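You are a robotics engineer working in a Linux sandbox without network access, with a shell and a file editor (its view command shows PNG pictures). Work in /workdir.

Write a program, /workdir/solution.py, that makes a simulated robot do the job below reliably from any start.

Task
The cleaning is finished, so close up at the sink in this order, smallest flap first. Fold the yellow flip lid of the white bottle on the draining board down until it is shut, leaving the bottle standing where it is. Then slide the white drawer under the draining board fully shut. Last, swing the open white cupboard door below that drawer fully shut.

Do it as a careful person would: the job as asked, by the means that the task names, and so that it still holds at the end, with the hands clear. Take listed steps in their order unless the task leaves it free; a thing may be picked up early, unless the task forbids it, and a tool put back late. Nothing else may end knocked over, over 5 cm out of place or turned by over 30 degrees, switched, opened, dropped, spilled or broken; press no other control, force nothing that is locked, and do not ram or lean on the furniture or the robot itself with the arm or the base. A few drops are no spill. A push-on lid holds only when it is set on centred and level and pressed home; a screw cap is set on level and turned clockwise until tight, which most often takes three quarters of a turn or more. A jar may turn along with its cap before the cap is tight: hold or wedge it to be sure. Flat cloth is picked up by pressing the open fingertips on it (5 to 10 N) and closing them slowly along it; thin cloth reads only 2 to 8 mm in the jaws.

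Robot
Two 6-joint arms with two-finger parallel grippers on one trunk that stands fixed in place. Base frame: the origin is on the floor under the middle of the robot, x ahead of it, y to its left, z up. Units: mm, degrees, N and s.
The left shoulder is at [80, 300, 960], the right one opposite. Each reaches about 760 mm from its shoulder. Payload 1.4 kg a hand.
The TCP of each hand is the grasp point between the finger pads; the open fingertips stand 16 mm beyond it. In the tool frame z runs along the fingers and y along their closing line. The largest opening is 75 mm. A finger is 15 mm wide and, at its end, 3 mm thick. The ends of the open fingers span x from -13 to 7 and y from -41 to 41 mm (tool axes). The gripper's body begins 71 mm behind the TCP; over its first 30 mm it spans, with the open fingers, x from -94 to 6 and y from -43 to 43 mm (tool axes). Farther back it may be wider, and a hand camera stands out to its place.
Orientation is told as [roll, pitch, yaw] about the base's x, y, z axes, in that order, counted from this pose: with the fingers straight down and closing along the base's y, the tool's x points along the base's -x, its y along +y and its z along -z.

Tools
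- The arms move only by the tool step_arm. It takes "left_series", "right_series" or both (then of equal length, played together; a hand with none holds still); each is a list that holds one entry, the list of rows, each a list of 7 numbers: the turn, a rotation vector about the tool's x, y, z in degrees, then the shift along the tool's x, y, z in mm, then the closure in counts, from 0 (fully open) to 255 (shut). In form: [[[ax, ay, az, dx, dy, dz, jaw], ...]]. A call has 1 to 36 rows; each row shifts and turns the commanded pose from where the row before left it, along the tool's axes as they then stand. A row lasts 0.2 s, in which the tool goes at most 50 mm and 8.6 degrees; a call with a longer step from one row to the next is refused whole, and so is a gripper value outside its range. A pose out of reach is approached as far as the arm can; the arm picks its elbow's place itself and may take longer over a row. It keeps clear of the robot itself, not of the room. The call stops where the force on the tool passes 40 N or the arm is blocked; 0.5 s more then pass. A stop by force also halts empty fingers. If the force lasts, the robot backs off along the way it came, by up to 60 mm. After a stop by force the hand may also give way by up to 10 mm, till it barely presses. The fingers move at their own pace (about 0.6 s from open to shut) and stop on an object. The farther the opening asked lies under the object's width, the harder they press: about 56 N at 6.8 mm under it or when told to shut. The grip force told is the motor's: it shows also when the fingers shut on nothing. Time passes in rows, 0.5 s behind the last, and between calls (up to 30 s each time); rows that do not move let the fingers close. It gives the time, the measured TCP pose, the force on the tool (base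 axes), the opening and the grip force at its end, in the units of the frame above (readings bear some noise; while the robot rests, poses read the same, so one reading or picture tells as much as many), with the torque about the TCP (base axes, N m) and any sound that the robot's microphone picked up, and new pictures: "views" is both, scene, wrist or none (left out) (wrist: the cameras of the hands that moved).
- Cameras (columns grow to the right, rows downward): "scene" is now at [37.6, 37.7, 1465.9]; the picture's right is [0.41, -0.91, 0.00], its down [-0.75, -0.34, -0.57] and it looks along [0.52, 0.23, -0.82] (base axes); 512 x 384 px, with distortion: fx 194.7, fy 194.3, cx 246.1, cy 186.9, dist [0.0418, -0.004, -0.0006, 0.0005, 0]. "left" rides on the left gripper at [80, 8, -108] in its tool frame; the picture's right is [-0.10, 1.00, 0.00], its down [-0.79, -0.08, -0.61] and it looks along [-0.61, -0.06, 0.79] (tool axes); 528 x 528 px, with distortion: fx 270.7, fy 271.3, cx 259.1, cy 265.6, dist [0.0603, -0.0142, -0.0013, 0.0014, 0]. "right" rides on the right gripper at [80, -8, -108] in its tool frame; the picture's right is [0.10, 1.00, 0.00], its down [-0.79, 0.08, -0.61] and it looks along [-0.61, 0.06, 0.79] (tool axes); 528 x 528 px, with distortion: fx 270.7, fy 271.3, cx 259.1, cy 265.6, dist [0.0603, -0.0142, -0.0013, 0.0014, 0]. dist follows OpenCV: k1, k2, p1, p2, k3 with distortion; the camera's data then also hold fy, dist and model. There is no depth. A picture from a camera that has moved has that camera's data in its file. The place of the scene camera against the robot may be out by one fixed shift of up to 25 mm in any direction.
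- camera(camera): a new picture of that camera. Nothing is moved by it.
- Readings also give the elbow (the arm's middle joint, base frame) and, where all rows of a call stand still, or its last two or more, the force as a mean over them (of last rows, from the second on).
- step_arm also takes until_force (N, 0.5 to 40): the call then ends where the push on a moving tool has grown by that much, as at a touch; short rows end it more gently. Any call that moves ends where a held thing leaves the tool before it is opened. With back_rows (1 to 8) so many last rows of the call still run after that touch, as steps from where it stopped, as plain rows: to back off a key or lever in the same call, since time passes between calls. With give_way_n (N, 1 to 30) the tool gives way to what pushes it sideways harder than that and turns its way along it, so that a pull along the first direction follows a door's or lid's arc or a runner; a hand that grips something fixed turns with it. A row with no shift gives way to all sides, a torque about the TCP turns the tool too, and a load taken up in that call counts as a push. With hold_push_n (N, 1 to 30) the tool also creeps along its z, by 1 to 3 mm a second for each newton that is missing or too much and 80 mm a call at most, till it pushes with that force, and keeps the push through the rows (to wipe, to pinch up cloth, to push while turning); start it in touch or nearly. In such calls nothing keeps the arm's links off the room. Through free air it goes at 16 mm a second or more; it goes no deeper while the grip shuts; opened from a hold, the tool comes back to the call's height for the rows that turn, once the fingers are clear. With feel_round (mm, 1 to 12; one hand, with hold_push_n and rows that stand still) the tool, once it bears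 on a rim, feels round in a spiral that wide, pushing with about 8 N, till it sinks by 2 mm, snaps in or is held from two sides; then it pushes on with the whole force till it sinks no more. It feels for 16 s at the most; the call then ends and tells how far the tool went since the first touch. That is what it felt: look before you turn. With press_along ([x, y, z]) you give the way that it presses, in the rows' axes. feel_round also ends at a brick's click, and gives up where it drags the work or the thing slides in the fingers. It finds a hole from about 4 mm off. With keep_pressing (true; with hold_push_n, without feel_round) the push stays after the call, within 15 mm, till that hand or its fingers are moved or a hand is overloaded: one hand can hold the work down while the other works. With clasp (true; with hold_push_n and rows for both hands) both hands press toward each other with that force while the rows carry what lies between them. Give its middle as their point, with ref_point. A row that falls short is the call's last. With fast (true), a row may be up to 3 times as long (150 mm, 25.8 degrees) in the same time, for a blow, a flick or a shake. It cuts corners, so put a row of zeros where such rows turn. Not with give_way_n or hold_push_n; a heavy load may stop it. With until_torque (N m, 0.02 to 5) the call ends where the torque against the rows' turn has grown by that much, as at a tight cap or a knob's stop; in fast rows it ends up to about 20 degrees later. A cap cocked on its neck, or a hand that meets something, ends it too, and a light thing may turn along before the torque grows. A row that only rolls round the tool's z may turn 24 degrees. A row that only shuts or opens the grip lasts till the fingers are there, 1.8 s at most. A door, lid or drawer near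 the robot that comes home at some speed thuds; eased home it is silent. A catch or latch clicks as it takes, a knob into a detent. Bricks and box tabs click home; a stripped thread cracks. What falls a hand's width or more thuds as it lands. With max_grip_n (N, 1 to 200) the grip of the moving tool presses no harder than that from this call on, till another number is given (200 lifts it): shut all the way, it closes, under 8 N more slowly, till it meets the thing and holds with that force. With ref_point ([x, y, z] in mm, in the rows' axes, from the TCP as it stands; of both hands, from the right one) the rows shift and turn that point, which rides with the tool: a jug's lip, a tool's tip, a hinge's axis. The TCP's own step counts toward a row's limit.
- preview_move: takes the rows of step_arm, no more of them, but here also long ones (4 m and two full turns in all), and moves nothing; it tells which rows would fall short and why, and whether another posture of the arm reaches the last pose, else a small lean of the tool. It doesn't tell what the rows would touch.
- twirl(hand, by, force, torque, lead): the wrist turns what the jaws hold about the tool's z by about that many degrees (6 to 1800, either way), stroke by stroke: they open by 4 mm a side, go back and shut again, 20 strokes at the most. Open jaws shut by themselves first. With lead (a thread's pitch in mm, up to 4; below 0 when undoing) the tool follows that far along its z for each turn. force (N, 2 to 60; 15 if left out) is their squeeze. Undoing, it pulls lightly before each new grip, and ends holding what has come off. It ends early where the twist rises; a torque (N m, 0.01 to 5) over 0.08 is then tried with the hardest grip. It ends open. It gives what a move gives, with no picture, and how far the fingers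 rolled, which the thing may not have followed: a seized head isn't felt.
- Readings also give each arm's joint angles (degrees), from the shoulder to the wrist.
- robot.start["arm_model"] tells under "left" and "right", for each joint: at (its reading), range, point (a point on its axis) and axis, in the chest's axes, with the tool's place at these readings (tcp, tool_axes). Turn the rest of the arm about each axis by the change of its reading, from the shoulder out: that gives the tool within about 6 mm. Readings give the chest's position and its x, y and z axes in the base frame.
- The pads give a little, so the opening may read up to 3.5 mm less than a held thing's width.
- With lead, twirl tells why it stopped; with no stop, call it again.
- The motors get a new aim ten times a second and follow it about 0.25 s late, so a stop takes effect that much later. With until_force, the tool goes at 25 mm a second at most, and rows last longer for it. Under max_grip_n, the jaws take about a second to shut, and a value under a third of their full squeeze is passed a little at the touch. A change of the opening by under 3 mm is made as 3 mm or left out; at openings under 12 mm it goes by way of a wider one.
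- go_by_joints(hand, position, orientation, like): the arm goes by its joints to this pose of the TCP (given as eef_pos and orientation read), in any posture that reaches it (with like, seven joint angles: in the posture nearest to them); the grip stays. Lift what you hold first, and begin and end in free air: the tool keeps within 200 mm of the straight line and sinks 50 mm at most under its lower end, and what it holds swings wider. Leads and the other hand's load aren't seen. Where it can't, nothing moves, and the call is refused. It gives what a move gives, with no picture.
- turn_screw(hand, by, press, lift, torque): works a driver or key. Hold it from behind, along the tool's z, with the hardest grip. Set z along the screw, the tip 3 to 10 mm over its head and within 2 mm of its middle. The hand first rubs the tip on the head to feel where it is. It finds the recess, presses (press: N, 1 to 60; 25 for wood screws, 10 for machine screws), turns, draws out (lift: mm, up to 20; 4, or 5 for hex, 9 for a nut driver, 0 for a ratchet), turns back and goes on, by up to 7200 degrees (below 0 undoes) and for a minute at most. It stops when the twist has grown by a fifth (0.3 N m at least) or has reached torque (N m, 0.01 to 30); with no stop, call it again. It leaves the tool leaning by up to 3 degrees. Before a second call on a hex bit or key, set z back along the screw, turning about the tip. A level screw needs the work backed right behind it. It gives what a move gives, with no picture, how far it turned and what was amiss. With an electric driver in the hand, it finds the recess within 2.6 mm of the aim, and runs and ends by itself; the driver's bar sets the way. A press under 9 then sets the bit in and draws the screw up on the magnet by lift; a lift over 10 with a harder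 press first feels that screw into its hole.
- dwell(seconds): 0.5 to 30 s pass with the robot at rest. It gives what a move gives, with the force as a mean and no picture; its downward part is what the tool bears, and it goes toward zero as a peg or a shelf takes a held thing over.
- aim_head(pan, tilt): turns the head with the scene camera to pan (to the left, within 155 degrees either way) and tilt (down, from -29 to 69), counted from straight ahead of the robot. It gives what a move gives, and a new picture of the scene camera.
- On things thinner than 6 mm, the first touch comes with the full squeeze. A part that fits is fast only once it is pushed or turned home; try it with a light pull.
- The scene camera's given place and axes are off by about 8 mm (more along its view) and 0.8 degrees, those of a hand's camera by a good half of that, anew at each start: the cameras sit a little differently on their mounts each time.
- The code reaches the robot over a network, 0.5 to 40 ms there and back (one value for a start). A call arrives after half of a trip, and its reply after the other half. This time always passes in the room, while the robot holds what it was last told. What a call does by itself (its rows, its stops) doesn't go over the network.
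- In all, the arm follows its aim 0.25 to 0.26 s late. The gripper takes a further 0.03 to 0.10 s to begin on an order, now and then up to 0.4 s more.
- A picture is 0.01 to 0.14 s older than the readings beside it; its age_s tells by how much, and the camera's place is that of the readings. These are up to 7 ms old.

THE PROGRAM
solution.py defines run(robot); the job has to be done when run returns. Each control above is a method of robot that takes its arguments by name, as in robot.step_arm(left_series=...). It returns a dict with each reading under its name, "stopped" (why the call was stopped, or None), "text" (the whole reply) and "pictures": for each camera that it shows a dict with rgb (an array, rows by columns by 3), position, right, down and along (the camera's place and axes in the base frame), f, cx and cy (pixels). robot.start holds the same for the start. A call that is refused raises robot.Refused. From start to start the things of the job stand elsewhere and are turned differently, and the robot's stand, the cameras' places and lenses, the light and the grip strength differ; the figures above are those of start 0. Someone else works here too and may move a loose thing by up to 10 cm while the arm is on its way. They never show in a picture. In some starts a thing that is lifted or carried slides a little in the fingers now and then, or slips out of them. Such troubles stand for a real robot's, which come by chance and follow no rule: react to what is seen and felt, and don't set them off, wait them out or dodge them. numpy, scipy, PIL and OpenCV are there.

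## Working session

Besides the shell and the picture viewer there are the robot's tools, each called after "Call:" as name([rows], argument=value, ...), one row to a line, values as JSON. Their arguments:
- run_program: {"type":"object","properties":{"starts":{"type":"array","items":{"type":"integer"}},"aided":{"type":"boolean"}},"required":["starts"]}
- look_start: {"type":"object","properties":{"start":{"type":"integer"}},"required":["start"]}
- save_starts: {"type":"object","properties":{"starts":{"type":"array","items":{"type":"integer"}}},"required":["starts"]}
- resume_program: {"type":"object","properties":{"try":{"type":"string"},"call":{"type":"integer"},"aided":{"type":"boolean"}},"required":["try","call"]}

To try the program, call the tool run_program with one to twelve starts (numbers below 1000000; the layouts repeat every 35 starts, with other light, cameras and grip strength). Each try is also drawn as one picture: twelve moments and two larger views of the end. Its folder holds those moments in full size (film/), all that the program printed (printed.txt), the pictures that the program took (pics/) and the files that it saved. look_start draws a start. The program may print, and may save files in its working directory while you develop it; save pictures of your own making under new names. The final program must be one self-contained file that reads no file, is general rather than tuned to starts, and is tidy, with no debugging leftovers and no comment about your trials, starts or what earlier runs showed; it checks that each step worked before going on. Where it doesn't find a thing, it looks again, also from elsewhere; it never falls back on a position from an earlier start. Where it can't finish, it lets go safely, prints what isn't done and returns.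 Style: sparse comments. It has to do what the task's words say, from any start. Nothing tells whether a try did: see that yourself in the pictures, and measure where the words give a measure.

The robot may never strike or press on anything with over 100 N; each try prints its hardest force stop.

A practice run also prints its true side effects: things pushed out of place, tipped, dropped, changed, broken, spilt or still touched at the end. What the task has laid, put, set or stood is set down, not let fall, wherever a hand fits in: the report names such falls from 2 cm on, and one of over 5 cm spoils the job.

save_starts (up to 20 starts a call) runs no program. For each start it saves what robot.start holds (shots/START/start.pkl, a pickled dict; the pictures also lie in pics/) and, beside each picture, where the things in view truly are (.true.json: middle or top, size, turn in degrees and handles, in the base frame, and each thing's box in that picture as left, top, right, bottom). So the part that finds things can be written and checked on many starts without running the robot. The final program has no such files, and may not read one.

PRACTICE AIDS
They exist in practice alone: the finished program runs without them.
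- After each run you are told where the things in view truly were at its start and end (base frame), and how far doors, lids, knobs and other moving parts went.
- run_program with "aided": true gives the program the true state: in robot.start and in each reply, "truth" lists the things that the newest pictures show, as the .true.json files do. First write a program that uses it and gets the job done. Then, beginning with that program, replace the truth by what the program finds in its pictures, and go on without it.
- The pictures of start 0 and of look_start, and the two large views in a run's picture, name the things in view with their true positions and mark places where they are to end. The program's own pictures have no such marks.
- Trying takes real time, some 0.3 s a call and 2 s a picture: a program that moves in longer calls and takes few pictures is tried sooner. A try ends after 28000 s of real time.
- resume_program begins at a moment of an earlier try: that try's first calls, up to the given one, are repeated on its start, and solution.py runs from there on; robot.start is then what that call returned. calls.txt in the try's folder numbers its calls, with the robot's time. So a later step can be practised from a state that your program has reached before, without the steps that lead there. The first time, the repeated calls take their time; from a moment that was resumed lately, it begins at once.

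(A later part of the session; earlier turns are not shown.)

```bash
cd /workdir; python3 -c "
import numpy,scipy,cv2,PIL
print(numpy.__version__,scipy.__version__,cv2.__version__,PIL.__version__)
"; python3 -c "import matplotlib" ; python3 -c "import sklearn"; python3 -c "import torch"; which gcc g++ cc
cat > tab.py <<'E'
import pickle,json,numpy as np
for s in range(35):
    d=pickle.load(open(f'shots/{s}/start.pkl','rb'))
    T={}
    for c in ['scene','left','right']:
        for t in json.load(open(f'shots/{s}/pics/000_{c}.true.json'))['things']:
            T.setdefault(t['name'],t)
    print('---',s,'L',d['left_eef_pos'],'R',d['right_eef_pos'],d['head pan, tilt'])
    for n in T:
        t=T[n]
        if 'cream' in n or n.startswith('sink d') or n.startswith('sink l'):
            print('   ',n,{k:v for k,v in t.items() if k not in('name','box','moves','shut_open','tilt')})
    print('    others:',[(n,T[n]['centre']) for n in T if not('cream' in n or n.startswith('sink d') or n.startswith('sink l') or 'trigger' in n)])
E
python3 tab.py
```

```text
2.3.5 1.16.1 4.12.0 12.3.0
--- 0 L [305.7, 298.0, 885.2] R [396.8, -299.9, 884.5] [24.2, 55.5]
    cream cleaner flip lid {'centre': [528.0, 348.0, 1085.0], 'handles': [[529.0, 348.0, 1107.0]], 'axis': [0.71, 0.71, 0.0], 'pivot': [523.0, 354.0, 1066.0], 'now': 100.0}
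    sink drawer {'centre': [578.0, 313.0, 734.0], 'handles': [[443.0, 181.0, 752.0]], 'axis': [-0.71, -0.71, 0.0], 'now': 60.0}
    sink left door {'centre': [457.0, 204.0, 390.0], 'handles': [[489.0, 51.0, 575.0]], 'axis': [0.0, 0.0, -1.0], 'pivot': [365.0, 383.0, 105.0], 'now': 20.0}
    cream cleaner {'centre': [509.0, 368.0, 962.0], 'size': [80.0, 46.0, 205.0], 'yaw': -135.0, 'foot_top_z': [859.0, 1064.0]}
    others: [('sink plug', [433.0, 338.0, 719.0]), ('glass cleaner', [585.0, 516.0, 961.0]), ('dish brush', [695.0, 288.0, 724.0]), ('bike cleaner', [688.0, 442.0, 1001.0]), ('dresser right drawer', [273.0, 710.0, 750.0])]
--- 1 L [397.9, 299.4, 885.8] R [394.3, -301.2, 885.6] [-1.8, 48.4]
    cream cleaner flip lid {'centre': [694.0, -96.0, 1085.0], 'handles': [[693.0, -96.0, 1107.0]], 'axis': [0.71, -0.71, 0.0], 'pivot': [699.0, -91.0, 1066.0], 'now': 100.0}
    sink drawer {'centre': [666.0, -154.0, 734.0], 'handles': [[535.0, -18.0, 752.0]], 'axis': [-0.71, 0.71, 0.0], 'now': 60.0}
    sink left door {'centre': [558.0, -33.0, 390.0], 'handles': [[405.0, -64.0, 575.0]], 'axis': [0.0, 0.0, -1.0], 'pivot': [737.0, 59.0, 105.0], 'now': 20.0}
    cream cleaner {'centre': [713.0, -76.0, 962.0], 'size': [80.0, 46.0, 205.0], 'yaw': 135.0, 'foot_top_z': [859.0, 1064.0]}
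    others: [('dish brush', [642.0, -270.0, 724.0]), ('bike cleaner', [787.0, -255.0, 1001.0]), ('chain oil', [781.0, -435.0, 970.0]), ('sink middle door', [314.0, -375.0, 467.0])]
--- 2 L [398.1, 300.0, 885.3] R [398.0, -302.3, 884.3] [10.7, 41.6]
    cream cleaner flip lid {'centre': [756.0, 223.0, 1085.0], 'handles': [[756.0, 223.0, 1107.0]], 'axis': [1.0, 0.0, 0.0], 'pivot': [756.0, 230.0, 1066.0], 'now': 100.0}
    sink drawer {'centre': [780.0, 163.0, 734.0], 'handles': [[591.0, 165.0, 752.0]], 'axis': [-1.0, 0.0, 0.0], 'now': 60.0}
    sink left door {'centre': [618.0, 171.0, 390.0], 'handles': [[532.0, 41.0, 575.0]], 'axis': [0.0, 0.0, -1.0], 'pivot': [679.0, 363.0, 105.0], 'now': 20.0}
    cream cleaner {'centre': [756.0, 250.0, 962.0], 'size': [80.0, 46.0, 205.0], 'yaw': -180.0, 'foot_top_z': [859.0, 1064.0]}
    others: []
--- 3 L [397.3, 298.6, 885.5] R [398.5, -301.0, 884.4] [17.3, 52.3]
    cream cleaner flip lid {'centre': [538.0, 480.0, 1085.0], 'handles': [[538.0, 480.0, 1107.0]], 'axis': [0.71, 0.71, 0.0], 'pivot': [533.0, 485.0, 1066.0], 'now': 100.0}
    sink drawer {'centre': [578.0, 384.0, 734.0], 'handles': [[443.0, 252.0, 752.0]], 'axis': [-0.71, -0.71, 0.0], 'now': 60.0}
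    sink left door {'centre': [457.0, 275.0, 390.0], 'handles': [[489.0, 122.0, 575.0]], 'axis': [0.0, 0.0, -1.0], 'pivot': [365.0, 454.0, 105.0], 'now': 20.0}
    cream cleaner {'centre': [519.0, 499.0, 962.0], 'size': [80.0, 46.0, 205.0], 'yaw': -135.0, 'foot_top_z': [859.0, 1064.0]}
    others: [('sink plug', [433.0, 408.0, 719.0]), ('dish brush', [695.0, 359.0, 724.0]), ('glass cleaner', [595.0, 648.0, 961.0]), ('bike cleaner', [698.0, 573.0, 1001.0])]
--- 4 L [398.3, 297.8, 885.4] R [398.9, -301.4, 884.3] [38.3, 46.6]
    cream cleaner flip lid {'centre': [634.0, 455.0, 1085.0], 'handles': [[635.0, 454.0, 1107.0]], 'axis': [0.71, 0.71, 0.0], 'pivot': [629.0, 460.0, 1066.0], 'now': 100.0}
    sink drawer {'centre': [578.0, 313.0, 734.0], 'handles': [[443.0, 181.0, 752.0]], 'axis': [-0.71, -0.71, 0.0], 'now': 60.0}
    sink left door {'centre': [457.0, 204.0, 390.0], 'handles': [[489.0, 51.0, 575.0]], 'axis': [0.0, 0.0, -1.0], 'pivot': [365.0, 383.0, 105.0], 'now': 20.0}
    cream cleaner {'centre': [615.0, 474.0, 962.0], 'size': [80.0, 46.0, 205.0], 'yaw': -135.0, 'foot_top_z': [859.0, 1064.0]}
    others: [('sink plug', [433.0, 338.0, 719.0]), ('dish brush', [695.0, 288.0, 724.0]), ('glass cleaner', [691.0, 622.0, 961.0])]
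--- 5 L [399.2, 303.0, 885.6] R [397.2, -301.4, 884.6] [16.3, 46.8]
    cream cleaner flip lid {'centre': [612.0, 503.0, 1085.0], 'handles': [[612.0, 502.0, 1107.0]], 'axis': [0.71, 0.71, 0.0], 'pivot': [607.0, 508.0, 1066.0], 'now': 100.0}
    sink drawer {'centre': [578.0, 384.0, 734.0], 'handles': [[443.0, 252.0, 752.0]], 'axis': [-0.71, -0.71, 0.0], 'now': 60.0}
    sink left door {'centre': [457.0, 275.0, 390.0], 'handles': [[489.0, 122.0, 575.0]], 'axis': [0.0, 0.0, -1.0], 'pivot': [365.0, 454.0, 105.0], 'now': 20.0}
    cream cleaner {'centre': [593.0, 522.0, 962.0], 'size': [80.0, 46.0, 205.0], 'yaw': -135.0, 'foot_top_z': [859.0, 1064.0]}
    others: [('sink plug', [433.0, 408.0, 719.0]), ('dish brush', [695.0, 359.0, 724.0])]
--- 6 L [397.2, 302.7, 886.7] R [398.6, -301.8, 885.6] [-16.6, 49.7]
    cream cleaner flip lid {'centre': [701.0, -103.0, 1085.0], 'handles': [[701.0, -104.0, 1107.0]], 'axis': [0.71, -0.71, 0.0], 'pivot': [706.0, -98.0, 1066.0], 'now': 100.0}
    sink drawer {'centre': [666.0, -154.0, 734.0], 'handles': [[535.0, -18.0, 752.0]], 'axis': [-0.71, 0.71, 0.0], 'now': 60.0}
    sink left door {'centre': [558.0, -33.0, 390.0], 'handles': [[405.0, -64.0, 575.0]], 'axis': [0.0, 0.0, -1.0], 'pivot': [737.0, 59.0, 105.0], 'now': 20.0}
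    cream cleaner {'centre': [721.0, -84.0, 962.0], 'size': [80.0, 46.0, 205.0], 'yaw': 135.0, 'foot_top_z': [859.0, 1064.0]}
    others: [('dish brush', [642.0, -270.0, 724.0]), ('bike cleaner', [795.0, -263.0, 1001.0]), ('chain oil', [781.0, -435.0, 970.0]), ('sink middle door', [314.0, -375.0, 467.0]), ('sink plug', [691.0, -9.0, 719.0])]
--- 7 L [398.5, 302.1, 885.4] R [395.2, -300.4, 884.7] [39.0, 50.5]
    cream cleaner flip lid {'centre': [520.0, 481.0, 1085.0], 'handles': [[520.0, 481.0, 1107.0]], 'axis': [0.71, 0.71, 0.0], 'pivot': [515.0, 486.0, 1066.0], 'now': 100.0}
    sink drawer {'centre': [507.0, 384.0, 734.0], 'handles': [[372.0, 252.0, 752.0]], 'axis': [-0.71, -0.71, 0.0], 'now': 60.0}
    sink left door {'centre': [387.0, 275.0, 390.0], 'handles': [[418.0, 122.0, 575.0]], 'axis': [0.0, 0.0, -1.0], 'pivot': [294.0, 454.0, 105.0], 'now': 20.0}
    cream cleaner {'centre': [501.0, 501.0, 962.0], 'size': [80.0, 46.0, 205.0], 'yaw': -135.0, 'foot_top_z': [859.0, 1064.0]}
    others: [('sink plug', [362.0, 408.0, 719.0]), ('dish brush', [624.0, 359.0, 724.0]), ('glass cleaner', [577.0, 649.0, 961.0]), ('bike cleaner', [679.0, 575.0, 1001.0]), ('chain oil', [788.0, 499.0, 970.0])]
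--- 8 L [396.8, 302.5, 885.1] R [396.2, -300.0, 884.6] [39.9, 53.4]
    cream cleaner flip lid {'centre': [481.0, 513.0, 1085.0], 'handles': [[481.0, 513.0, 1107.0]], 'axis': [0.71, 0.71, 0.0], 'pivot': [476.0, 518.0, 1066.0], 'now': 100.0}
    sink drawer {'centre': [472.0, 419.0, 734.0], 'handles': [[337.0, 287.0, 752.0]], 'axis': [-0.71, -0.71, 0.0], 'now': 60.0}
    sink left door {'centre': [351.0, 311.0, 390.0], 'handles': [[383.0, 158.0, 575.0]], 'axis': [0.0, 0.0, -1.0], 'pivot': [259.0, 489.0, 105.0], 'now': 20.0}
    others: [('sink plug', [327.0, 444.0, 719.0]), ('dish brush', [589.0, 394.0, 724.0]), ('bike cleaner', [640.0, 606.0, 1001.0]), ('glass cleaner', [538.0, 681.0, 961.0]), ('chain oil', [753.0, 534.0, 970.0])]
--- 9 L [398.0, 297.4, 885.6] R [397.0, -297.9, 884.2] [12.6, 45.3]
    cream cleaner flip lid {'centre': [729.0, 173.0, 1085.0], 'handles': [[729.0, 173.0, 1107.0]], 'axis': [1.0, 0.0, 0.0], 'pivot': [729.0, 180.0, 1066.0], 'now': 100.0}
    sink drawer {'centre': [630.0, 113.0, 734.0], 'handles': [[441.0, 115.0, 752.0]], 'axis': [-1.0, 0.0, 0.0], 'now': 60.0}
    sink left door {'centre': [468.0, 121.0, 390.0], 'handles': [[382.0, -9.0, 575.0]], 'axis': [0.0, 0.0, -1.0], 'pivot': [529.0, 313.0, 105.0], 'now': 20.0}
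    cream cleaner {'centre': [729.0, 200.0, 962.0], 'size': [80.0, 46.0, 205.0], 'yaw': -180.0, 'foot_top_z': [859.0, 1064.0]}
    others: [('dish brush', [695.0, 12.0, 724.0]), ('sink middle door', [537.0, -293.0, 467.0])]
--- 10 L [396.6, 299.3, 886.2] R [396.9, -302.7, 885.2] [-6.6, 49.3]
    cream cleaner flip lid {'centre': [761.0, -115.0, 1085.0], 'handles': [[761.0, -116.0, 1107.0]], 'axis': [0.71, -0.71, 0.0], 'pivot': [767.0, -110.0, 1066.0], 'now': 100.0}
    sink drawer {'centre': [666.0, -154.0, 734.0], 'handles': [[535.0, -18.0, 752.0]], 'axis': [-0.71, 0.71, 0.0], 'now': 60.0}
    sink left door {'centre': [558.0, -33.0, 390.0], 'handles': [[405.0, -64.0, 575.0]], 'axis': [0.0, 0.0, -1.0], 'pivot': [737.0, 59.0, 105.0], 'now': 20.0}
    cream cleaner {'centre': [781.0, -96.0, 962.0], 'size': [80.0, 46.0, 205.0], 'yaw': 135.0, 'foot_top_z': [859.0, 1064.0]}
    others: [('dish brush', [642.0, -270.0, 724.0]), ('chain oil', [781.0, -435.0, 970.0]), ('sink middle door', [314.0, -375.0, 467.0])]
--- 11 L [397.7, 300.2, 885.8] R [397.3, -302.7, 884.3] [20.5, 50.1]
    cream cleaner flip lid {'centre': [462.0, 486.0, 1085.0], 'handles': [[462.0, 485.0, 1107.0]], 'axis': [0.71, 0.71, 0.0], 'pivot': [457.0, 491.0, 1066.0], 'now': 100.0}
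    sink drawer {'centre': [507.0, 384.0, 734.0], 'handles': [[372.0, 252.0, 752.0]], 'axis': [-0.71, -0.71, 0.0], 'now': 60.0}
    sink left door {'centre': [387.0, 275.0, 390.0], 'handles': [[418.0, 122.0, 575.0]], 'axis': [0.0, 0.0, -1.0], 'pivot': [294.0, 454.0, 105.0], 'now': 20.0}
    cream cleaner {'centre': [443.0, 505.0, 962.0], 'size': [80.0, 46.0, 205.0], 'yaw': -135.0, 'foot_top_z': [859.0, 1064.0]}
    others: [('sink plug', [362.0, 408.0, 719.0]), ('dish brush', [624.0, 359.0, 724.0]), ('bike cleaner', [621.0, 579.0, 1001.0]), ('glass cleaner', [519.0, 653.0, 961.0]), ('chain oil', [788.0, 499.0, 970.0])]
--- 12 L [398.0, 298.0, 885.3] R [397.8, -300.2, 884.4] [3.0, 40.6]
    cream cleaner flip lid {'centre': [783.0, 223.0, 1085.0], 'handles': [[783.0, 223.0, 1107.0]], 'axis': [1.0, 0.0, 0.0], 'pivot': [783.0, 230.0, 1066.0], 'now': 100.0}
    sink drawer {'centre': [780.0, 163.0, 734.0], 'handles': [[591.0, 165.0, 752.0]], 'axis': [-1.0, 0.0, 0.0], 'now': 60.0}
    sink left door {'centre': [618.0, 171.0, 390.0], 'handles': [[532.0, 41.0, 575.0]], 'axis': [0.0, 0.0, -1.0], 'pivot': [679.0, 363.0, 105.0], 'now': 20.0}
    cream cleaner {'centre': [783.0, 250.0, 962.0], 'size': [80.0, 46.0, 205.0], 'yaw': -180.0, 'foot_top_z': [859.0, 1064.0]}
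    others: []
--- 13 L [397.9, 300.8, 885.4] R [397.9, -302.7, 884.5] [-4.5, 53.6]
    cream cleaner flip lid {'centre': [702.0, 73.0, 1085.0], 'handles': [[702.0, 73.0, 1107.0]], 'axis': [1.0, 0.0, 0.0], 'pivot': [702.0, 80.0, 1066.0], 'now': 100.0}
    sink drawer {'centre': [630.0, 13.0, 734.0], 'handles': [[441.0, 15.0, 752.0]], 'axis': [-1.0, 0.0, 0.0], 'now': 60.0}
    sink left door {'centre': [468.0, 21.0, 390.0], 'handles': [[382.0, -109.0, 575.0]], 'axis': [0.0, 0.0, -1.0], 'pivot': [529.0, 213.0, 105.0], 'now': 20.0}
    cream cleaner {'centre': [702.0, 100.0, 962.0], 'size': [80.0, 46.0, 205.0], 'yaw': -180.0, 'foot_top_z': [859.0, 1064.0]}
    others: [('dish brush', [695.0, -88.0, 724.0]), ('dresser right drawer', [695.0, 509.0, 750.0]), ('sink middle door', [537.0, -393.0, 467.0])]
--- 14 L [396.6, 298.5, 885.2] R [396.3, -300.8, 884.5] [29.9, 49.7]
    cream cleaner flip lid {'centre': [468.0, 479.0, 1085.0], 'handles': [[468.0, 479.0, 1107.0]], 'axis': [0.71, 0.71, 0.0], 'pivot': [463.0, 484.0, 1066.0], 'now': 100.0}
    sink drawer {'centre': [507.0, 384.0, 734.0], 'handles': [[372.0, 252.0, 752.0]], 'axis': [-0.71, -0.71, 0.0], 'now': 60.0}
    sink left door {'centre': [387.0, 275.0, 390.0], 'handles': [[418.0, 122.0, 575.0]], 'axis': [0.0, 0.0, -1.0], 'pivot': [294.0, 454.0, 105.0], 'now': 20.0}
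    cream cleaner {'centre': [449.0, 499.0, 962.0], 'size': [80.0, 46.0, 205.0], 'yaw': -135.0, 'foot_top_z': [859.0, 1064.0]}
    others: [('sink plug', [362.0, 408.0, 719.0]), ('dish brush', [624.0, 359.0, 724.0]), ('bike cleaner', [628.0, 573.0, 1001.0]), ('glass cleaner', [525.0, 647.0, 961.0]), ('chain oil', [788.0, 499.0, 970.0])]
--- 15 L [397.7, 302.1, 885.8] R [394.3, -302.7, 884.3] [10.1, 43.4]
    cream cleaner flip lid {'centre': [675.0, 123.0, 1085.0], 'handles': [[675.0, 123.0, 1107.0]], 'axis': [1.0, 0.0, 0.0], 'pivot': [675.0, 130.0, 1066.0], 'now': 100.0}
    sink drawer {'centre': [680.0, 63.0, 734.0], 'handles': [[491.0, 65.0, 752.0]], 'axis': [-1.0, 0.0, 0.0], 'now': 60.0}
    sink left door {'centre': [518.0, 71.0, 390.0], 'handles': [[432.0, -59.0, 575.0]], 'axis': [0.0, 0.0, -1.0], 'pivot': [579.0, 263.0, 105.0], 'now': 20.0}
    cream cleaner {'centre': [675.0, 150.0, 962.0], 'size': [80.0, 46.0, 205.0], 'yaw': -180.0, 'foot_top_z': [859.0, 1064.0]}
    others: [('nail brush', [745.0, 163.0, 721.0]), ('dish brush', [745.0, -38.0, 724.0])]
--- 16 L [393.8, 299.4, 888.3] R [393.9, -299.3, 884.4] [23.6, 47.6]
    cream cleaner flip lid {'centre': [583.0, 474.0, 1085.0], 'handles': [[583.0, 473.0, 1107.0]], 'axis': [0.71, 0.71, 0.0], 'pivot': [578.0, 479.0, 1066.0], 'now': 100.0}
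    sink drawer {'centre': [578.0, 384.0, 734.0], 'handles': [[443.0, 252.0, 752.0]], 'axis': [-0.71, -0.71, 0.0], 'now': 60.0}
    sink left door {'centre': [457.0, 275.0, 390.0], 'handles': [[489.0, 122.0, 575.0]], 'axis': [0.0, 0.0, -1.0], 'pivot': [365.0, 454.0, 105.0], 'now': 20.0}
    cream cleaner {'centre': [564.0, 493.0, 962.0], 'size': [80.0, 46.0, 205.0], 'yaw': -135.0, 'foot_top_z': [859.0, 1064.0]}
    others: [('sink plug', [433.0, 408.0, 719.0]), ('dish brush', [695.0, 359.0, 724.0]), ('glass cleaner', [640.0, 641.0, 961.0])]
--- 17 L [397.8, 301.0, 885.4] R [397.5, -300.8, 884.6] [21.4, 47.7]
    cream cleaner flip lid {'centre': [720.0, 90.0, 1085.0], 'handles': [[720.0, 90.0, 1107.0]], 'axis': [1.0, 0.0, 0.0], 'pivot': [720.0, 97.0, 1066.0], 'now': 100.0}
    sink drawer {'centre': [680.0, 63.0, 734.0], 'handles': [[491.0, 65.0, 752.0]], 'axis': [-1.0, 0.0, 0.0], 'now': 60.0}
    sink left door {'centre': [518.0, 71.0, 390.0], 'handles': [[432.0, -59.0, 575.0]], 'axis': [0.0, 0.0, -1.0], 'pivot': [579.0, 263.0, 105.0], 'now': 20.0}
    cream cleaner {'centre': [720.0, 117.0, 962.0], 'size': [80.0, 46.0, 205.0], 'yaw': -180.0, 'foot_top_z': [859.0, 1064.0]}
    others: [('nail brush', [745.0, 163.0, 721.0]), ('dish brush', [745.0, -38.0, 724.0])]
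--- 18 L [396.9, 302.4, 887.0] R [393.5, -299.9, 884.4] [15.0, 55.8]
    cream cleaner flip lid {'centre': [611.0, 431.0, 1085.0], 'handles': [[611.0, 431.0, 1107.0]], 'axis': [0.71, 0.71, 0.0], 'pivot': [606.0, 436.0, 1066.0], 'now': 100.0}
    sink drawer {'centre': [578.0, 313.0, 734.0], 'handles': [[443.0, 181.0, 752.0]], 'axis': [-0.71, -0.71, 0.0], 'now': 60.0}
    sink left door {'centre': [457.0, 204.0, 390.0], 'handles': [[489.0, 51.0, 575.0]], 'axis': [0.0, 0.0, -1.0], 'pivot': [365.0, 383.0, 105.0], 'now': 20.0}
    cream cleaner {'centre': [592.0, 450.0, 962.0], 'size': [80.0, 46.0, 205.0], 'yaw': -135.0, 'foot_top_z': [859.0, 1064.0]}
    others: [('sink plug', [433.0, 338.0, 719.0]), ('dish brush', [695.0, 288.0, 724.0]), ('glass cleaner', [668.0, 599.0, 961.0]), ('dresser right drawer', [273.0, 710.0, 750.0]), ('bike cleaner', [770.0, 524.0, 1001.0])]
--- 19 L [397.3, 300.6, 886.9] R [397.6, -300.7, 885.8] [15.1, 54.3]
    cream cleaner flip lid {'centre': [696.0, -98.0, 1085.0], 'handles': [[695.0, -98.0, 1107.0]], 'axis': [0.71, -0.71, 0.0], 'pivot': [701.0, -93.0, 1066.0], 'now': 100.0}
    sink drawer {'centre': [666.0, -154.0, 734.0], 'handles': [[535.0, -18.0, 752.0]], 'axis': [-0.71, 0.71, 0.0], 'now': 60.0}
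    sink left door {'centre': [558.0, -33.0, 390.0], 'handles': [[405.0, -64.0, 575.0]], 'axis': [0.0, 0.0, -1.0], 'pivot': [737.0, 59.0, 105.0], 'now': 20.0}
    cream cleaner {'centre': [715.0, -78.0, 962.0], 'size': [80.0, 46.0, 205.0], 'yaw': 135.0, 'foot_top_z': [859.0, 1064.0]}
    others: [('dish brush', [642.0, -270.0, 724.0]), ('bike cleaner', [789.0, -257.0, 1001.0]), ('chain oil', [781.0, -435.0, 970.0]), ('sink middle door', [314.0, -375.0, 467.0]), ('sink plug', [691.0, -9.0, 719.0])]
--- 20 L [397.4, 302.8, 884.3] R [397.3, -299.4, 884.4] [25.8, 56.3]
    cream cleaner flip lid {'centre': [670.0, 131.0, 1085.0], 'handles': [[670.0, 131.0, 1107.0]], 'axis': [1.0, 0.0, 0.0], 'pivot': [670.0, 138.0, 1066.0], 'now': 100.0}
    sink drawer {'centre': [630.0, 113.0, 734.0], 'handles': [[441.0, 115.0, 752.0]], 'axis': [-1.0, 0.0, 0.0], 'now': 60.0}
    sink left door {'centre': [468.0, 121.0, 390.0], 'handles': [[382.0, -9.0, 575.0]], 'axis': [0.0, 0.0, -1.0], 'pivot': [529.0, 313.0, 105.0], 'now': 20.0}
    cream cleaner {'centre': [670.0, 158.0, 962.0], 'size': [80.0, 46.0, 205.0], 'yaw': -180.0, 'foot_top_z': [859.0, 1064.0]}
    others: [('dish brush', [695.0, 12.0, 724.0]), ('sink middle door', [537.0, -293.0, 467.0]), ('dresser right drawer', [695.0, 609.0, 750.0])]
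--- 21 L [397.5, 297.7, 885.6] R [396.3, -300.0, 884.8] [40.2, 41.0]
    cream cleaner flip lid {'centre': [620.0, 511.0, 1085.0], 'handles': [[620.0, 511.0, 1107.0]], 'axis': [0.71, 0.71, 0.0], 'pivot': [615.0, 516.0, 1066.0], 'now': 100.0}
    sink drawer {'centre': [578.0, 384.0, 734.0], 'handles': [[443.0, 252.0, 752.0]], 'axis': [-0.71, -0.71, 0.0], 'now': 60.0}
    sink left door {'centre': [457.0, 275.0, 390.0], 'handles': [[489.0, 122.0, 575.0]], 'axis': [0.0, 0.0, -1.0], 'pivot': [365.0, 454.0, 105.0], 'now': 20.0}
    cream cleaner {'centre': [601.0, 530.0, 962.0], 'size': [80.0, 46.0, 205.0], 'yaw': -135.0, 'foot_top_z': [859.0, 1064.0]}
    others: [('sink plug', [433.0, 408.0, 719.0]), ('dish brush', [695.0, 359.0, 724.0])]
--- 22 L [395.7, 300.2, 886.9] R [396.6, -302.9, 884.4] [11.5, 48.1]
    cream cleaner flip lid {'centre': [593.0, 413.0, 1085.0], 'handles': [[594.0, 413.0, 1107.0]], 'axis': [0.71, 0.71, 0.0], 'pivot': [588.0, 419.0, 1066.0], 'now': 100.0}
    sink drawer {'centre': [578.0, 313.0, 734.0], 'handles': [[443.0, 181.0, 752.0]], 'axis': [-0.71, -0.71, 0.0], 'now': 60.0}
    sink left door {'centre': [457.0, 204.0, 390.0], 'handles': [[489.0, 51.0, 575.0]], 'axis': [0.0, 0.0, -1.0], 'pivot': [365.0, 383.0, 105.0], 'now': 20.0}
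    cream cleaner {'centre': [574.0, 433.0, 962.0], 'size': [80.0, 46.0, 205.0], 'yaw': -135.0, 'foot_top_z': [859.0, 1064.0]}
    others: [('sink plug', [433.0, 338.0, 719.0]), ('dish brush', [695.0, 288.0, 724.0]), ('glass cleaner', [650.0, 581.0, 961.0]), ('bike cleaner', [753.0, 507.0, 1001.0]), ('dresser right drawer', [273.0, 710.0, 750.0])]
--- 23 L [397.7, 300.3, 885.2] R [397.6, -298.9, 884.0] [12.0, 50.1]
    cream cleaner flip lid {'centre': [720.0, -13.0, 1085.0], 'handles': [[720.0, -13.0, 1107.0]], 'axis': [1.0, 0.0, 0.0], 'pivot': [720.0, -6.0, 1066.0], 'now': 100.0}
    sink drawer {'centre': [680.0, -37.0, 734.0], 'handles': [[491.0, -35.0, 752.0]], 'axis': [-1.0, 0.0, 0.0], 'now': 60.0}
    sink left door {'centre': [518.0, -29.0, 390.0], 'handles': [[432.0, -159.0, 575.0]], 'axis': [0.0, 0.0, -1.0], 'pivot': [579.0, 163.0, 105.0], 'now': 20.0}
    cream cleaner {'centre': [720.0, 14.0, 962.0], 'size': [80.0, 46.0, 205.0], 'yaw': -180.0, 'foot_top_z': [859.0, 1064.0]}
    others: [('dish brush', [745.0, -138.0, 724.0]), ('dresser right drawer', [745.0, 459.0, 750.0])]
--- 24 L [397.8, 301.6, 885.9] R [396.6, -299.5, 886.0] [-16.8, 50.8]
    cream cleaner flip lid {'centre': [776.0, -171.0, 1085.0], 'handles': [[776.0, -171.0, 1107.0]], 'axis': [0.71, -0.71, 0.0], 'pivot': [781.0, -166.0, 1066.0], 'now': 100.0}
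    sink drawer {'centre': [737.0, -154.0, 734.0], 'handles': [[605.0, -18.0, 752.0]], 'axis': [-0.71, 0.71, 0.0], 'now': 60.0}
    sink left door {'centre': [629.0, -33.0, 390.0], 'handles': [[476.0, -64.0, 575.0]], 'axis': [0.0, 0.0, -1.0], 'pivot': [808.0, 59.0, 105.0], 'now': 20.0}
    cream cleaner {'centre': [795.0, -152.0, 962.0], 'size': [80.0, 46.0, 205.0], 'yaw': 135.0, 'foot_top_z': [859.0, 1064.0]}
    others: [('dish brush', [712.0, -270.0, 724.0]), ('sink middle door', [385.0, -375.0, 467.0])]
--- 25 L [397.2, 300.4, 885.4] R [398.2, -298.7, 884.4] [32.4, 53.1]
    cream cleaner flip lid {'centre': [773.0, 223.0, 1085.0], 'handles': [[773.0, 223.0, 1107.0]], 'axis': [1.0, 0.0, 0.0], 'pivot': [773.0, 230.0, 1066.0], 'now': 100.0}
    sink drawer {'centre': [780.0, 163.0, 734.0], 'handles': [[591.0, 165.0, 752.0]], 'axis': [-1.0, 0.0, 0.0], 'now': 60.0}
    sink left door {'centre': [618.0, 171.0, 390.0], 'handles': [[532.0, 41.0, 575.0]], 'axis': [0.0, 0.0, -1.0], 'pivot': [679.0, 363.0, 105.0], 'now': 20.0}
    cream cleaner {'centre': [773.0, 250.0, 962.0], 'size': [80.0, 46.0, 205.0], 'yaw': -180.0, 'foot_top_z': [859.0, 1064.0]}
    others: []
--- 26 L [397.8, 300.0, 885.5] R [398.5, -303.0, 884.5] [-2.0, 54.6]
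    cream cleaner flip lid {'centre': [613.0, 73.0, 1085.0], 'handles': [[613.0, 73.0, 1107.0]], 'axis': [1.0, 0.0, 0.0], 'pivot': [613.0, 80.0, 1066.0], 'now': 100.0}
    sink drawer {'centre': [630.0, 13.0, 734.0], 'handles': [[441.0, 15.0, 752.0]], 'axis': [-1.0, 0.0, 0.0], 'now': 60.0}
    sink left door {'centre': [468.0, 21.0, 390.0], 'handles': [[382.0, -109.0, 575.0]], 'axis': [0.0, 0.0, -1.0], 'pivot': [529.0, 213.0, 105.0], 'now': 20.0}
    cream cleaner {'centre': [613.0, 100.0, 962.0], 'size': [80.0, 46.0, 205.0], 'yaw': -180.0, 'foot_top_z': [859.0, 1064.0]}
    others: [('dish brush', [695.0, -88.0, 724.0]), ('dresser right drawer', [695.0, 509.0, 750.0]), ('glass cleaner', [772.0, 151.0, 961.0]), ('sink middle door', [537.0, -393.0, 467.0])]
--- 27 L [397.3, 302.2, 885.2] R [398.0, -300.4, 885.7] [-19.2, 52.6]
    cream cleaner flip lid {'centre': [691.0, -94.0, 1085.0], 'handles': [[691.0, -94.0, 1107.0]], 'axis': [0.71, -0.71, 0.0], 'pivot': [697.0, -88.0, 1066.0], 'now': 100.0}
    sink drawer {'centre': [666.0, -154.0, 734.0], 'handles': [[535.0, -18.0, 752.0]], 'axis': [-0.71, 0.71, 0.0], 'now': 60.0}
    sink left door {'centre': [558.0, -33.0, 390.0], 'handles': [[405.0, -64.0, 575.0]], 'axis': [0.0, 0.0, -1.0], 'pivot': [737.0, 59.0, 105.0], 'now': 20.0}
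    cream cleaner {'centre': [711.0, -74.0, 962.0], 'size': [80.0, 46.0, 205.0], 'yaw': 135.0, 'foot_top_z': [859.0, 1064.0]}
    others: [('dish brush', [642.0, -270.0, 724.0]), ('bike cleaner', [785.0, -253.0, 1001.0]), ('chain oil', [781.0, -435.0, 970.0]), ('sink middle door', [314.0, -375.0, 467.0]), ('sink plug', [691.0, -9.0, 719.0])]
--- 28 L [397.4, 300.0, 885.9] R [396.8, -300.3, 884.8] [31.1, 51.1]
    cream cleaner flip lid {'centre': [749.0, 223.0, 1085.0], 'handles': [[749.0, 223.0, 1107.0]], 'axis': [1.0, 0.0, 0.0], 'pivot': [749.0, 230.0, 1066.0], 'now': 100.0}
    sink drawer {'centre': [680.0, 163.0, 734.0], 'handles': [[491.0, 165.0, 752.0]], 'axis': [-1.0, 0.0, 0.0], 'now': 60.0}
    sink left door {'centre': [518.0, 171.0, 390.0], 'handles': [[432.0, 41.0, 575.0]], 'axis': [0.0, 0.0, -1.0], 'pivot': [579.0, 363.0, 105.0], 'now': 20.0}
    cream cleaner {'centre': [749.0, 250.0, 962.0], 'size': [80.0, 46.0, 205.0], 'yaw': -180.0, 'foot_top_z': [859.0, 1064.0]}
    others: [('nail brush', [745.0, 263.0, 721.0]), ('dish brush', [745.0, 62.0, 724.0])]
--- 29 L [396.6, 299.3, 885.1] R [397.6, -303.1, 884.3] [29.0, 52.1]
    cream cleaner flip lid {'centre': [670.0, 126.0, 1085.0], 'handles': [[670.0, 126.0, 1107.0]], 'axis': [1.0, 0.0, 0.0], 'pivot': [670.0, 133.0, 1066.0], 'now': 100.0}
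    sink drawer {'centre': [630.0, 113.0, 734.0], 'handles': [[441.0, 115.0, 752.0]], 'axis': [-1.0, 0.0, 0.0], 'now': 60.0}
    sink left door {'centre': [468.0, 121.0, 390.0], 'handles': [[382.0, -9.0, 575.0]], 'axis': [0.0, 0.0, -1.0], 'pivot': [529.0, 313.0, 105.0], 'now': 20.0}
    cream cleaner {'centre': [670.0, 153.0, 962.0], 'size': [80.0, 46.0, 205.0], 'yaw': -180.0, 'foot_top_z': [859.0, 1064.0]}
    others: [('dish brush', [695.0, 12.0, 724.0]), ('sink middle door', [537.0, -293.0, 467.0])]
--- 30 L [397.8, 300.4, 885.5] R [397.5, -302.6, 884.4] [34.5, 50.5]
    cream cleaner flip lid {'centre': [486.0, 518.0, 1085.0], 'handles': [[486.0, 518.0, 1107.0]], 'axis': [0.71, 0.71, 0.0], 'pivot': [481.0, 523.0, 1066.0], 'now': 100.0}
    sink drawer {'centre': [472.0, 419.0, 734.0], 'handles': [[337.0, 287.0, 752.0]], 'axis': [-0.71, -0.71, 0.0], 'now': 60.0}
    sink left door {'centre': [351.0, 311.0, 390.0], 'handles': [[383.0, 158.0, 575.0]], 'axis': [0.0, 0.0, -1.0], 'pivot': [259.0, 489.0, 105.0], 'now': 20.0}
    others: [('sink plug', [327.0, 444.0, 719.0]), ('dish brush', [589.0, 394.0, 724.0]), ('bike cleaner', [645.0, 611.0, 1001.0]), ('glass cleaner', [543.0, 686.0, 961.0]), ('chain oil', [753.0, 534.0, 970.0])]
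--- 31 L [392.6, 300.9, 889.4] R [396.8, -300.0, 884.6] [25.7, 50.4]
    cream cleaner flip lid {'centre': [632.0, 452.0, 1085.0], 'handles': [[632.0, 451.0, 1107.0]], 'axis': [0.71, 0.71, 0.0], 'pivot': [627.0, 457.0, 1066.0], 'now': 100.0}
    sink drawer {'centre': [578.0, 313.0, 734.0], 'handles': [[443.0, 181.0, 752.0]], 'axis': [-0.71, -0.71, 0.0], 'now': 60.0}
    sink left door {'centre': [457.0, 204.0, 390.0], 'handles': [[489.0, 51.0, 575.0]], 'axis': [0.0, 0.0, -1.0], 'pivot': [365.0, 383.0, 105.0], 'now': 20.0}
    cream cleaner {'centre': [612.0, 471.0, 962.0], 'size': [80.0, 46.0, 205.0], 'yaw': -135.0, 'foot_top_z': [859.0, 1064.0]}
    others: [('sink plug', [433.0, 338.0, 719.0]), ('dish brush', [695.0, 288.0, 724.0]), ('glass cleaner', [688.0, 619.0, 961.0]), ('dresser right drawer', [273.0, 710.0, 750.0])]
--- 32 L [398.9, 297.0, 885.0] R [397.8, -297.4, 884.2] [28.9, 50.4]
    cream cleaner flip lid {'centre': [745.0, 173.0, 1085.0], 'handles': [[745.0, 173.0, 1107.0]], 'axis': [1.0, 0.0, 0.0], 'pivot': [745.0, 180.0, 1066.0], 'now': 100.0}
    sink drawer {'centre': [630.0, 113.0, 734.0], 'handles': [[441.0, 115.0, 752.0]], 'axis': [-1.0, 0.0, 0.0], 'now': 60.0}
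    sink left door {'centre': [468.0, 121.0, 390.0], 'handles': [[382.0, -9.0, 575.0]], 'axis': [0.0, 0.0, -1.0], 'pivot': [529.0, 313.0, 105.0], 'now': 20.0}
    cream cleaner {'centre': [745.0, 200.0, 962.0], 'size': [80.0, 46.0, 205.0], 'yaw': -180.0, 'foot_top_z': [859.0, 1064.0]}
    others: [('dish brush', [695.0, 12.0, 724.0]), ('sink middle door', [537.0, -293.0, 467.0])]
--- 33 L [397.3, 297.2, 885.2] R [399.4, -302.9, 884.4] [14.7, 48.7]
    cream cleaner flip lid {'centre': [632.0, 452.0, 1085.0], 'handles': [[632.0, 451.0, 1107.0]], 'axis': [0.71, 0.71, 0.0], 'pivot': [627.0, 457.0, 1066.0], 'now': 100.0}
    sink drawer {'centre': [578.0, 313.0, 734.0], 'handles': [[443.0, 181.0, 752.0]], 'axis': [-0.71, -0.71, 0.0], 'now': 60.0}
    sink left door {'centre': [457.0, 204.0, 390.0], 'handles': [[489.0, 51.0, 575.0]], 'axis': [0.0, 0.0, -1.0], 'pivot': [365.0, 383.0, 105.0], 'now': 20.0}
    cream cleaner {'centre': [612.0, 471.0, 962.0], 'size': [80.0, 46.0, 205.0], 'yaw': -135.0, 'foot_top_z': [859.0, 1064.0]}
    others: [('sink plug', [433.0, 338.0, 719.0]), ('dish brush', [695.0, 288.0, 724.0]), ('glass cleaner', [688.0, 619.0, 961.0])]
--- 34 L [397.9, 299.5, 885.2] R [397.5, -297.7, 884.1] [2.6, 44.7]
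    cream cleaner flip lid {'centre': [745.0, 173.0, 1085.0], 'handles': [[745.0, 173.0, 1107.0]], 'axis': [1.0, 0.0, 0.0], 'pivot': [745.0, 180.0, 1066.0], 'now': 100.0}
    sink drawer {'centre': [630.0, 113.0, 734.0], 'handles': [[441.0, 115.0, 752.0]], 'axis': [-1.0, 0.0, 0.0], 'now': 60.0}
    sink left door {'centre': [468.0, 121.0, 390.0], 'handles': [[382.0, -9.0, 575.0]], 'axis': [0.0, 0.0, -1.0], 'pivot': [529.0, 313.0, 105.0], 'now': 20.0}
    cream cleaner {'centre': [745.0, 200.0, 962.0], 'size': [80.0, 46.0, 205.0], 'yaw': -180.0, 'foot_top_z': [859.0, 1064.0]}
    others: [('sink plug', [545.0, 233.0, 719.0]), ('dish brush', [695.0, 12.0, 724.0]), ('sink middle door', [537.0, -293.0, 467.0])]Traceback (most recent call last):
  File "<string>", line 1, in <module>
    import matplotlib
ModuleNotFoundError: No module named 'matplotlib'
Traceback (most recent call last):
  File "<string>", line 1, in <module>
    import sklearn
ModuleNotFoundError: No module named 'sklearn'
Traceback (most recent call last):
  File "<string>", line 1, in <module>
    import torch
ModuleNotFoundError: No module named 'torch'
which: no gcc in (/usr/local/sbin:/usr/local/bin:/usr/sbin:/usr/bin:/sbin:/bin)
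which: no g++ in (/usr/local/sbin:/usr/local/bin:/usr/sbin:/usr/bin:/sbin:/bin)
which: no cc in (/usr/local/sbin:/usr/local/bin:/usr/sbin:/usr/bin:/sbin:/bin)
```

```bash
cd /workdir; mkdir -p v; cat > mont.py <<'E'
import pickle,numpy as np,cv2,sys
for k in range(3):
    ims=[]
    for s in range(k*12,min(35,k*12+12)):
        d=pickle.load(open(f'shots/{s}/start.pkl','rb'))
        im=d['pictures']['scene']['rgb'][:,:,::-1].copy()
        cv2.putText(im,str(s),(5,25),0,0.8,(0,0,255),2)
        ims.append(im)
    while len(ims)<12: ims.append(ims[0]*0)
    cv2.imwrite(f'v/m{k}.png',np.vstack([np.hstack(ims[i*3:i*3+3]) for i in range(4)]))
E
python3 mont.py
```

```text
(no output)
```

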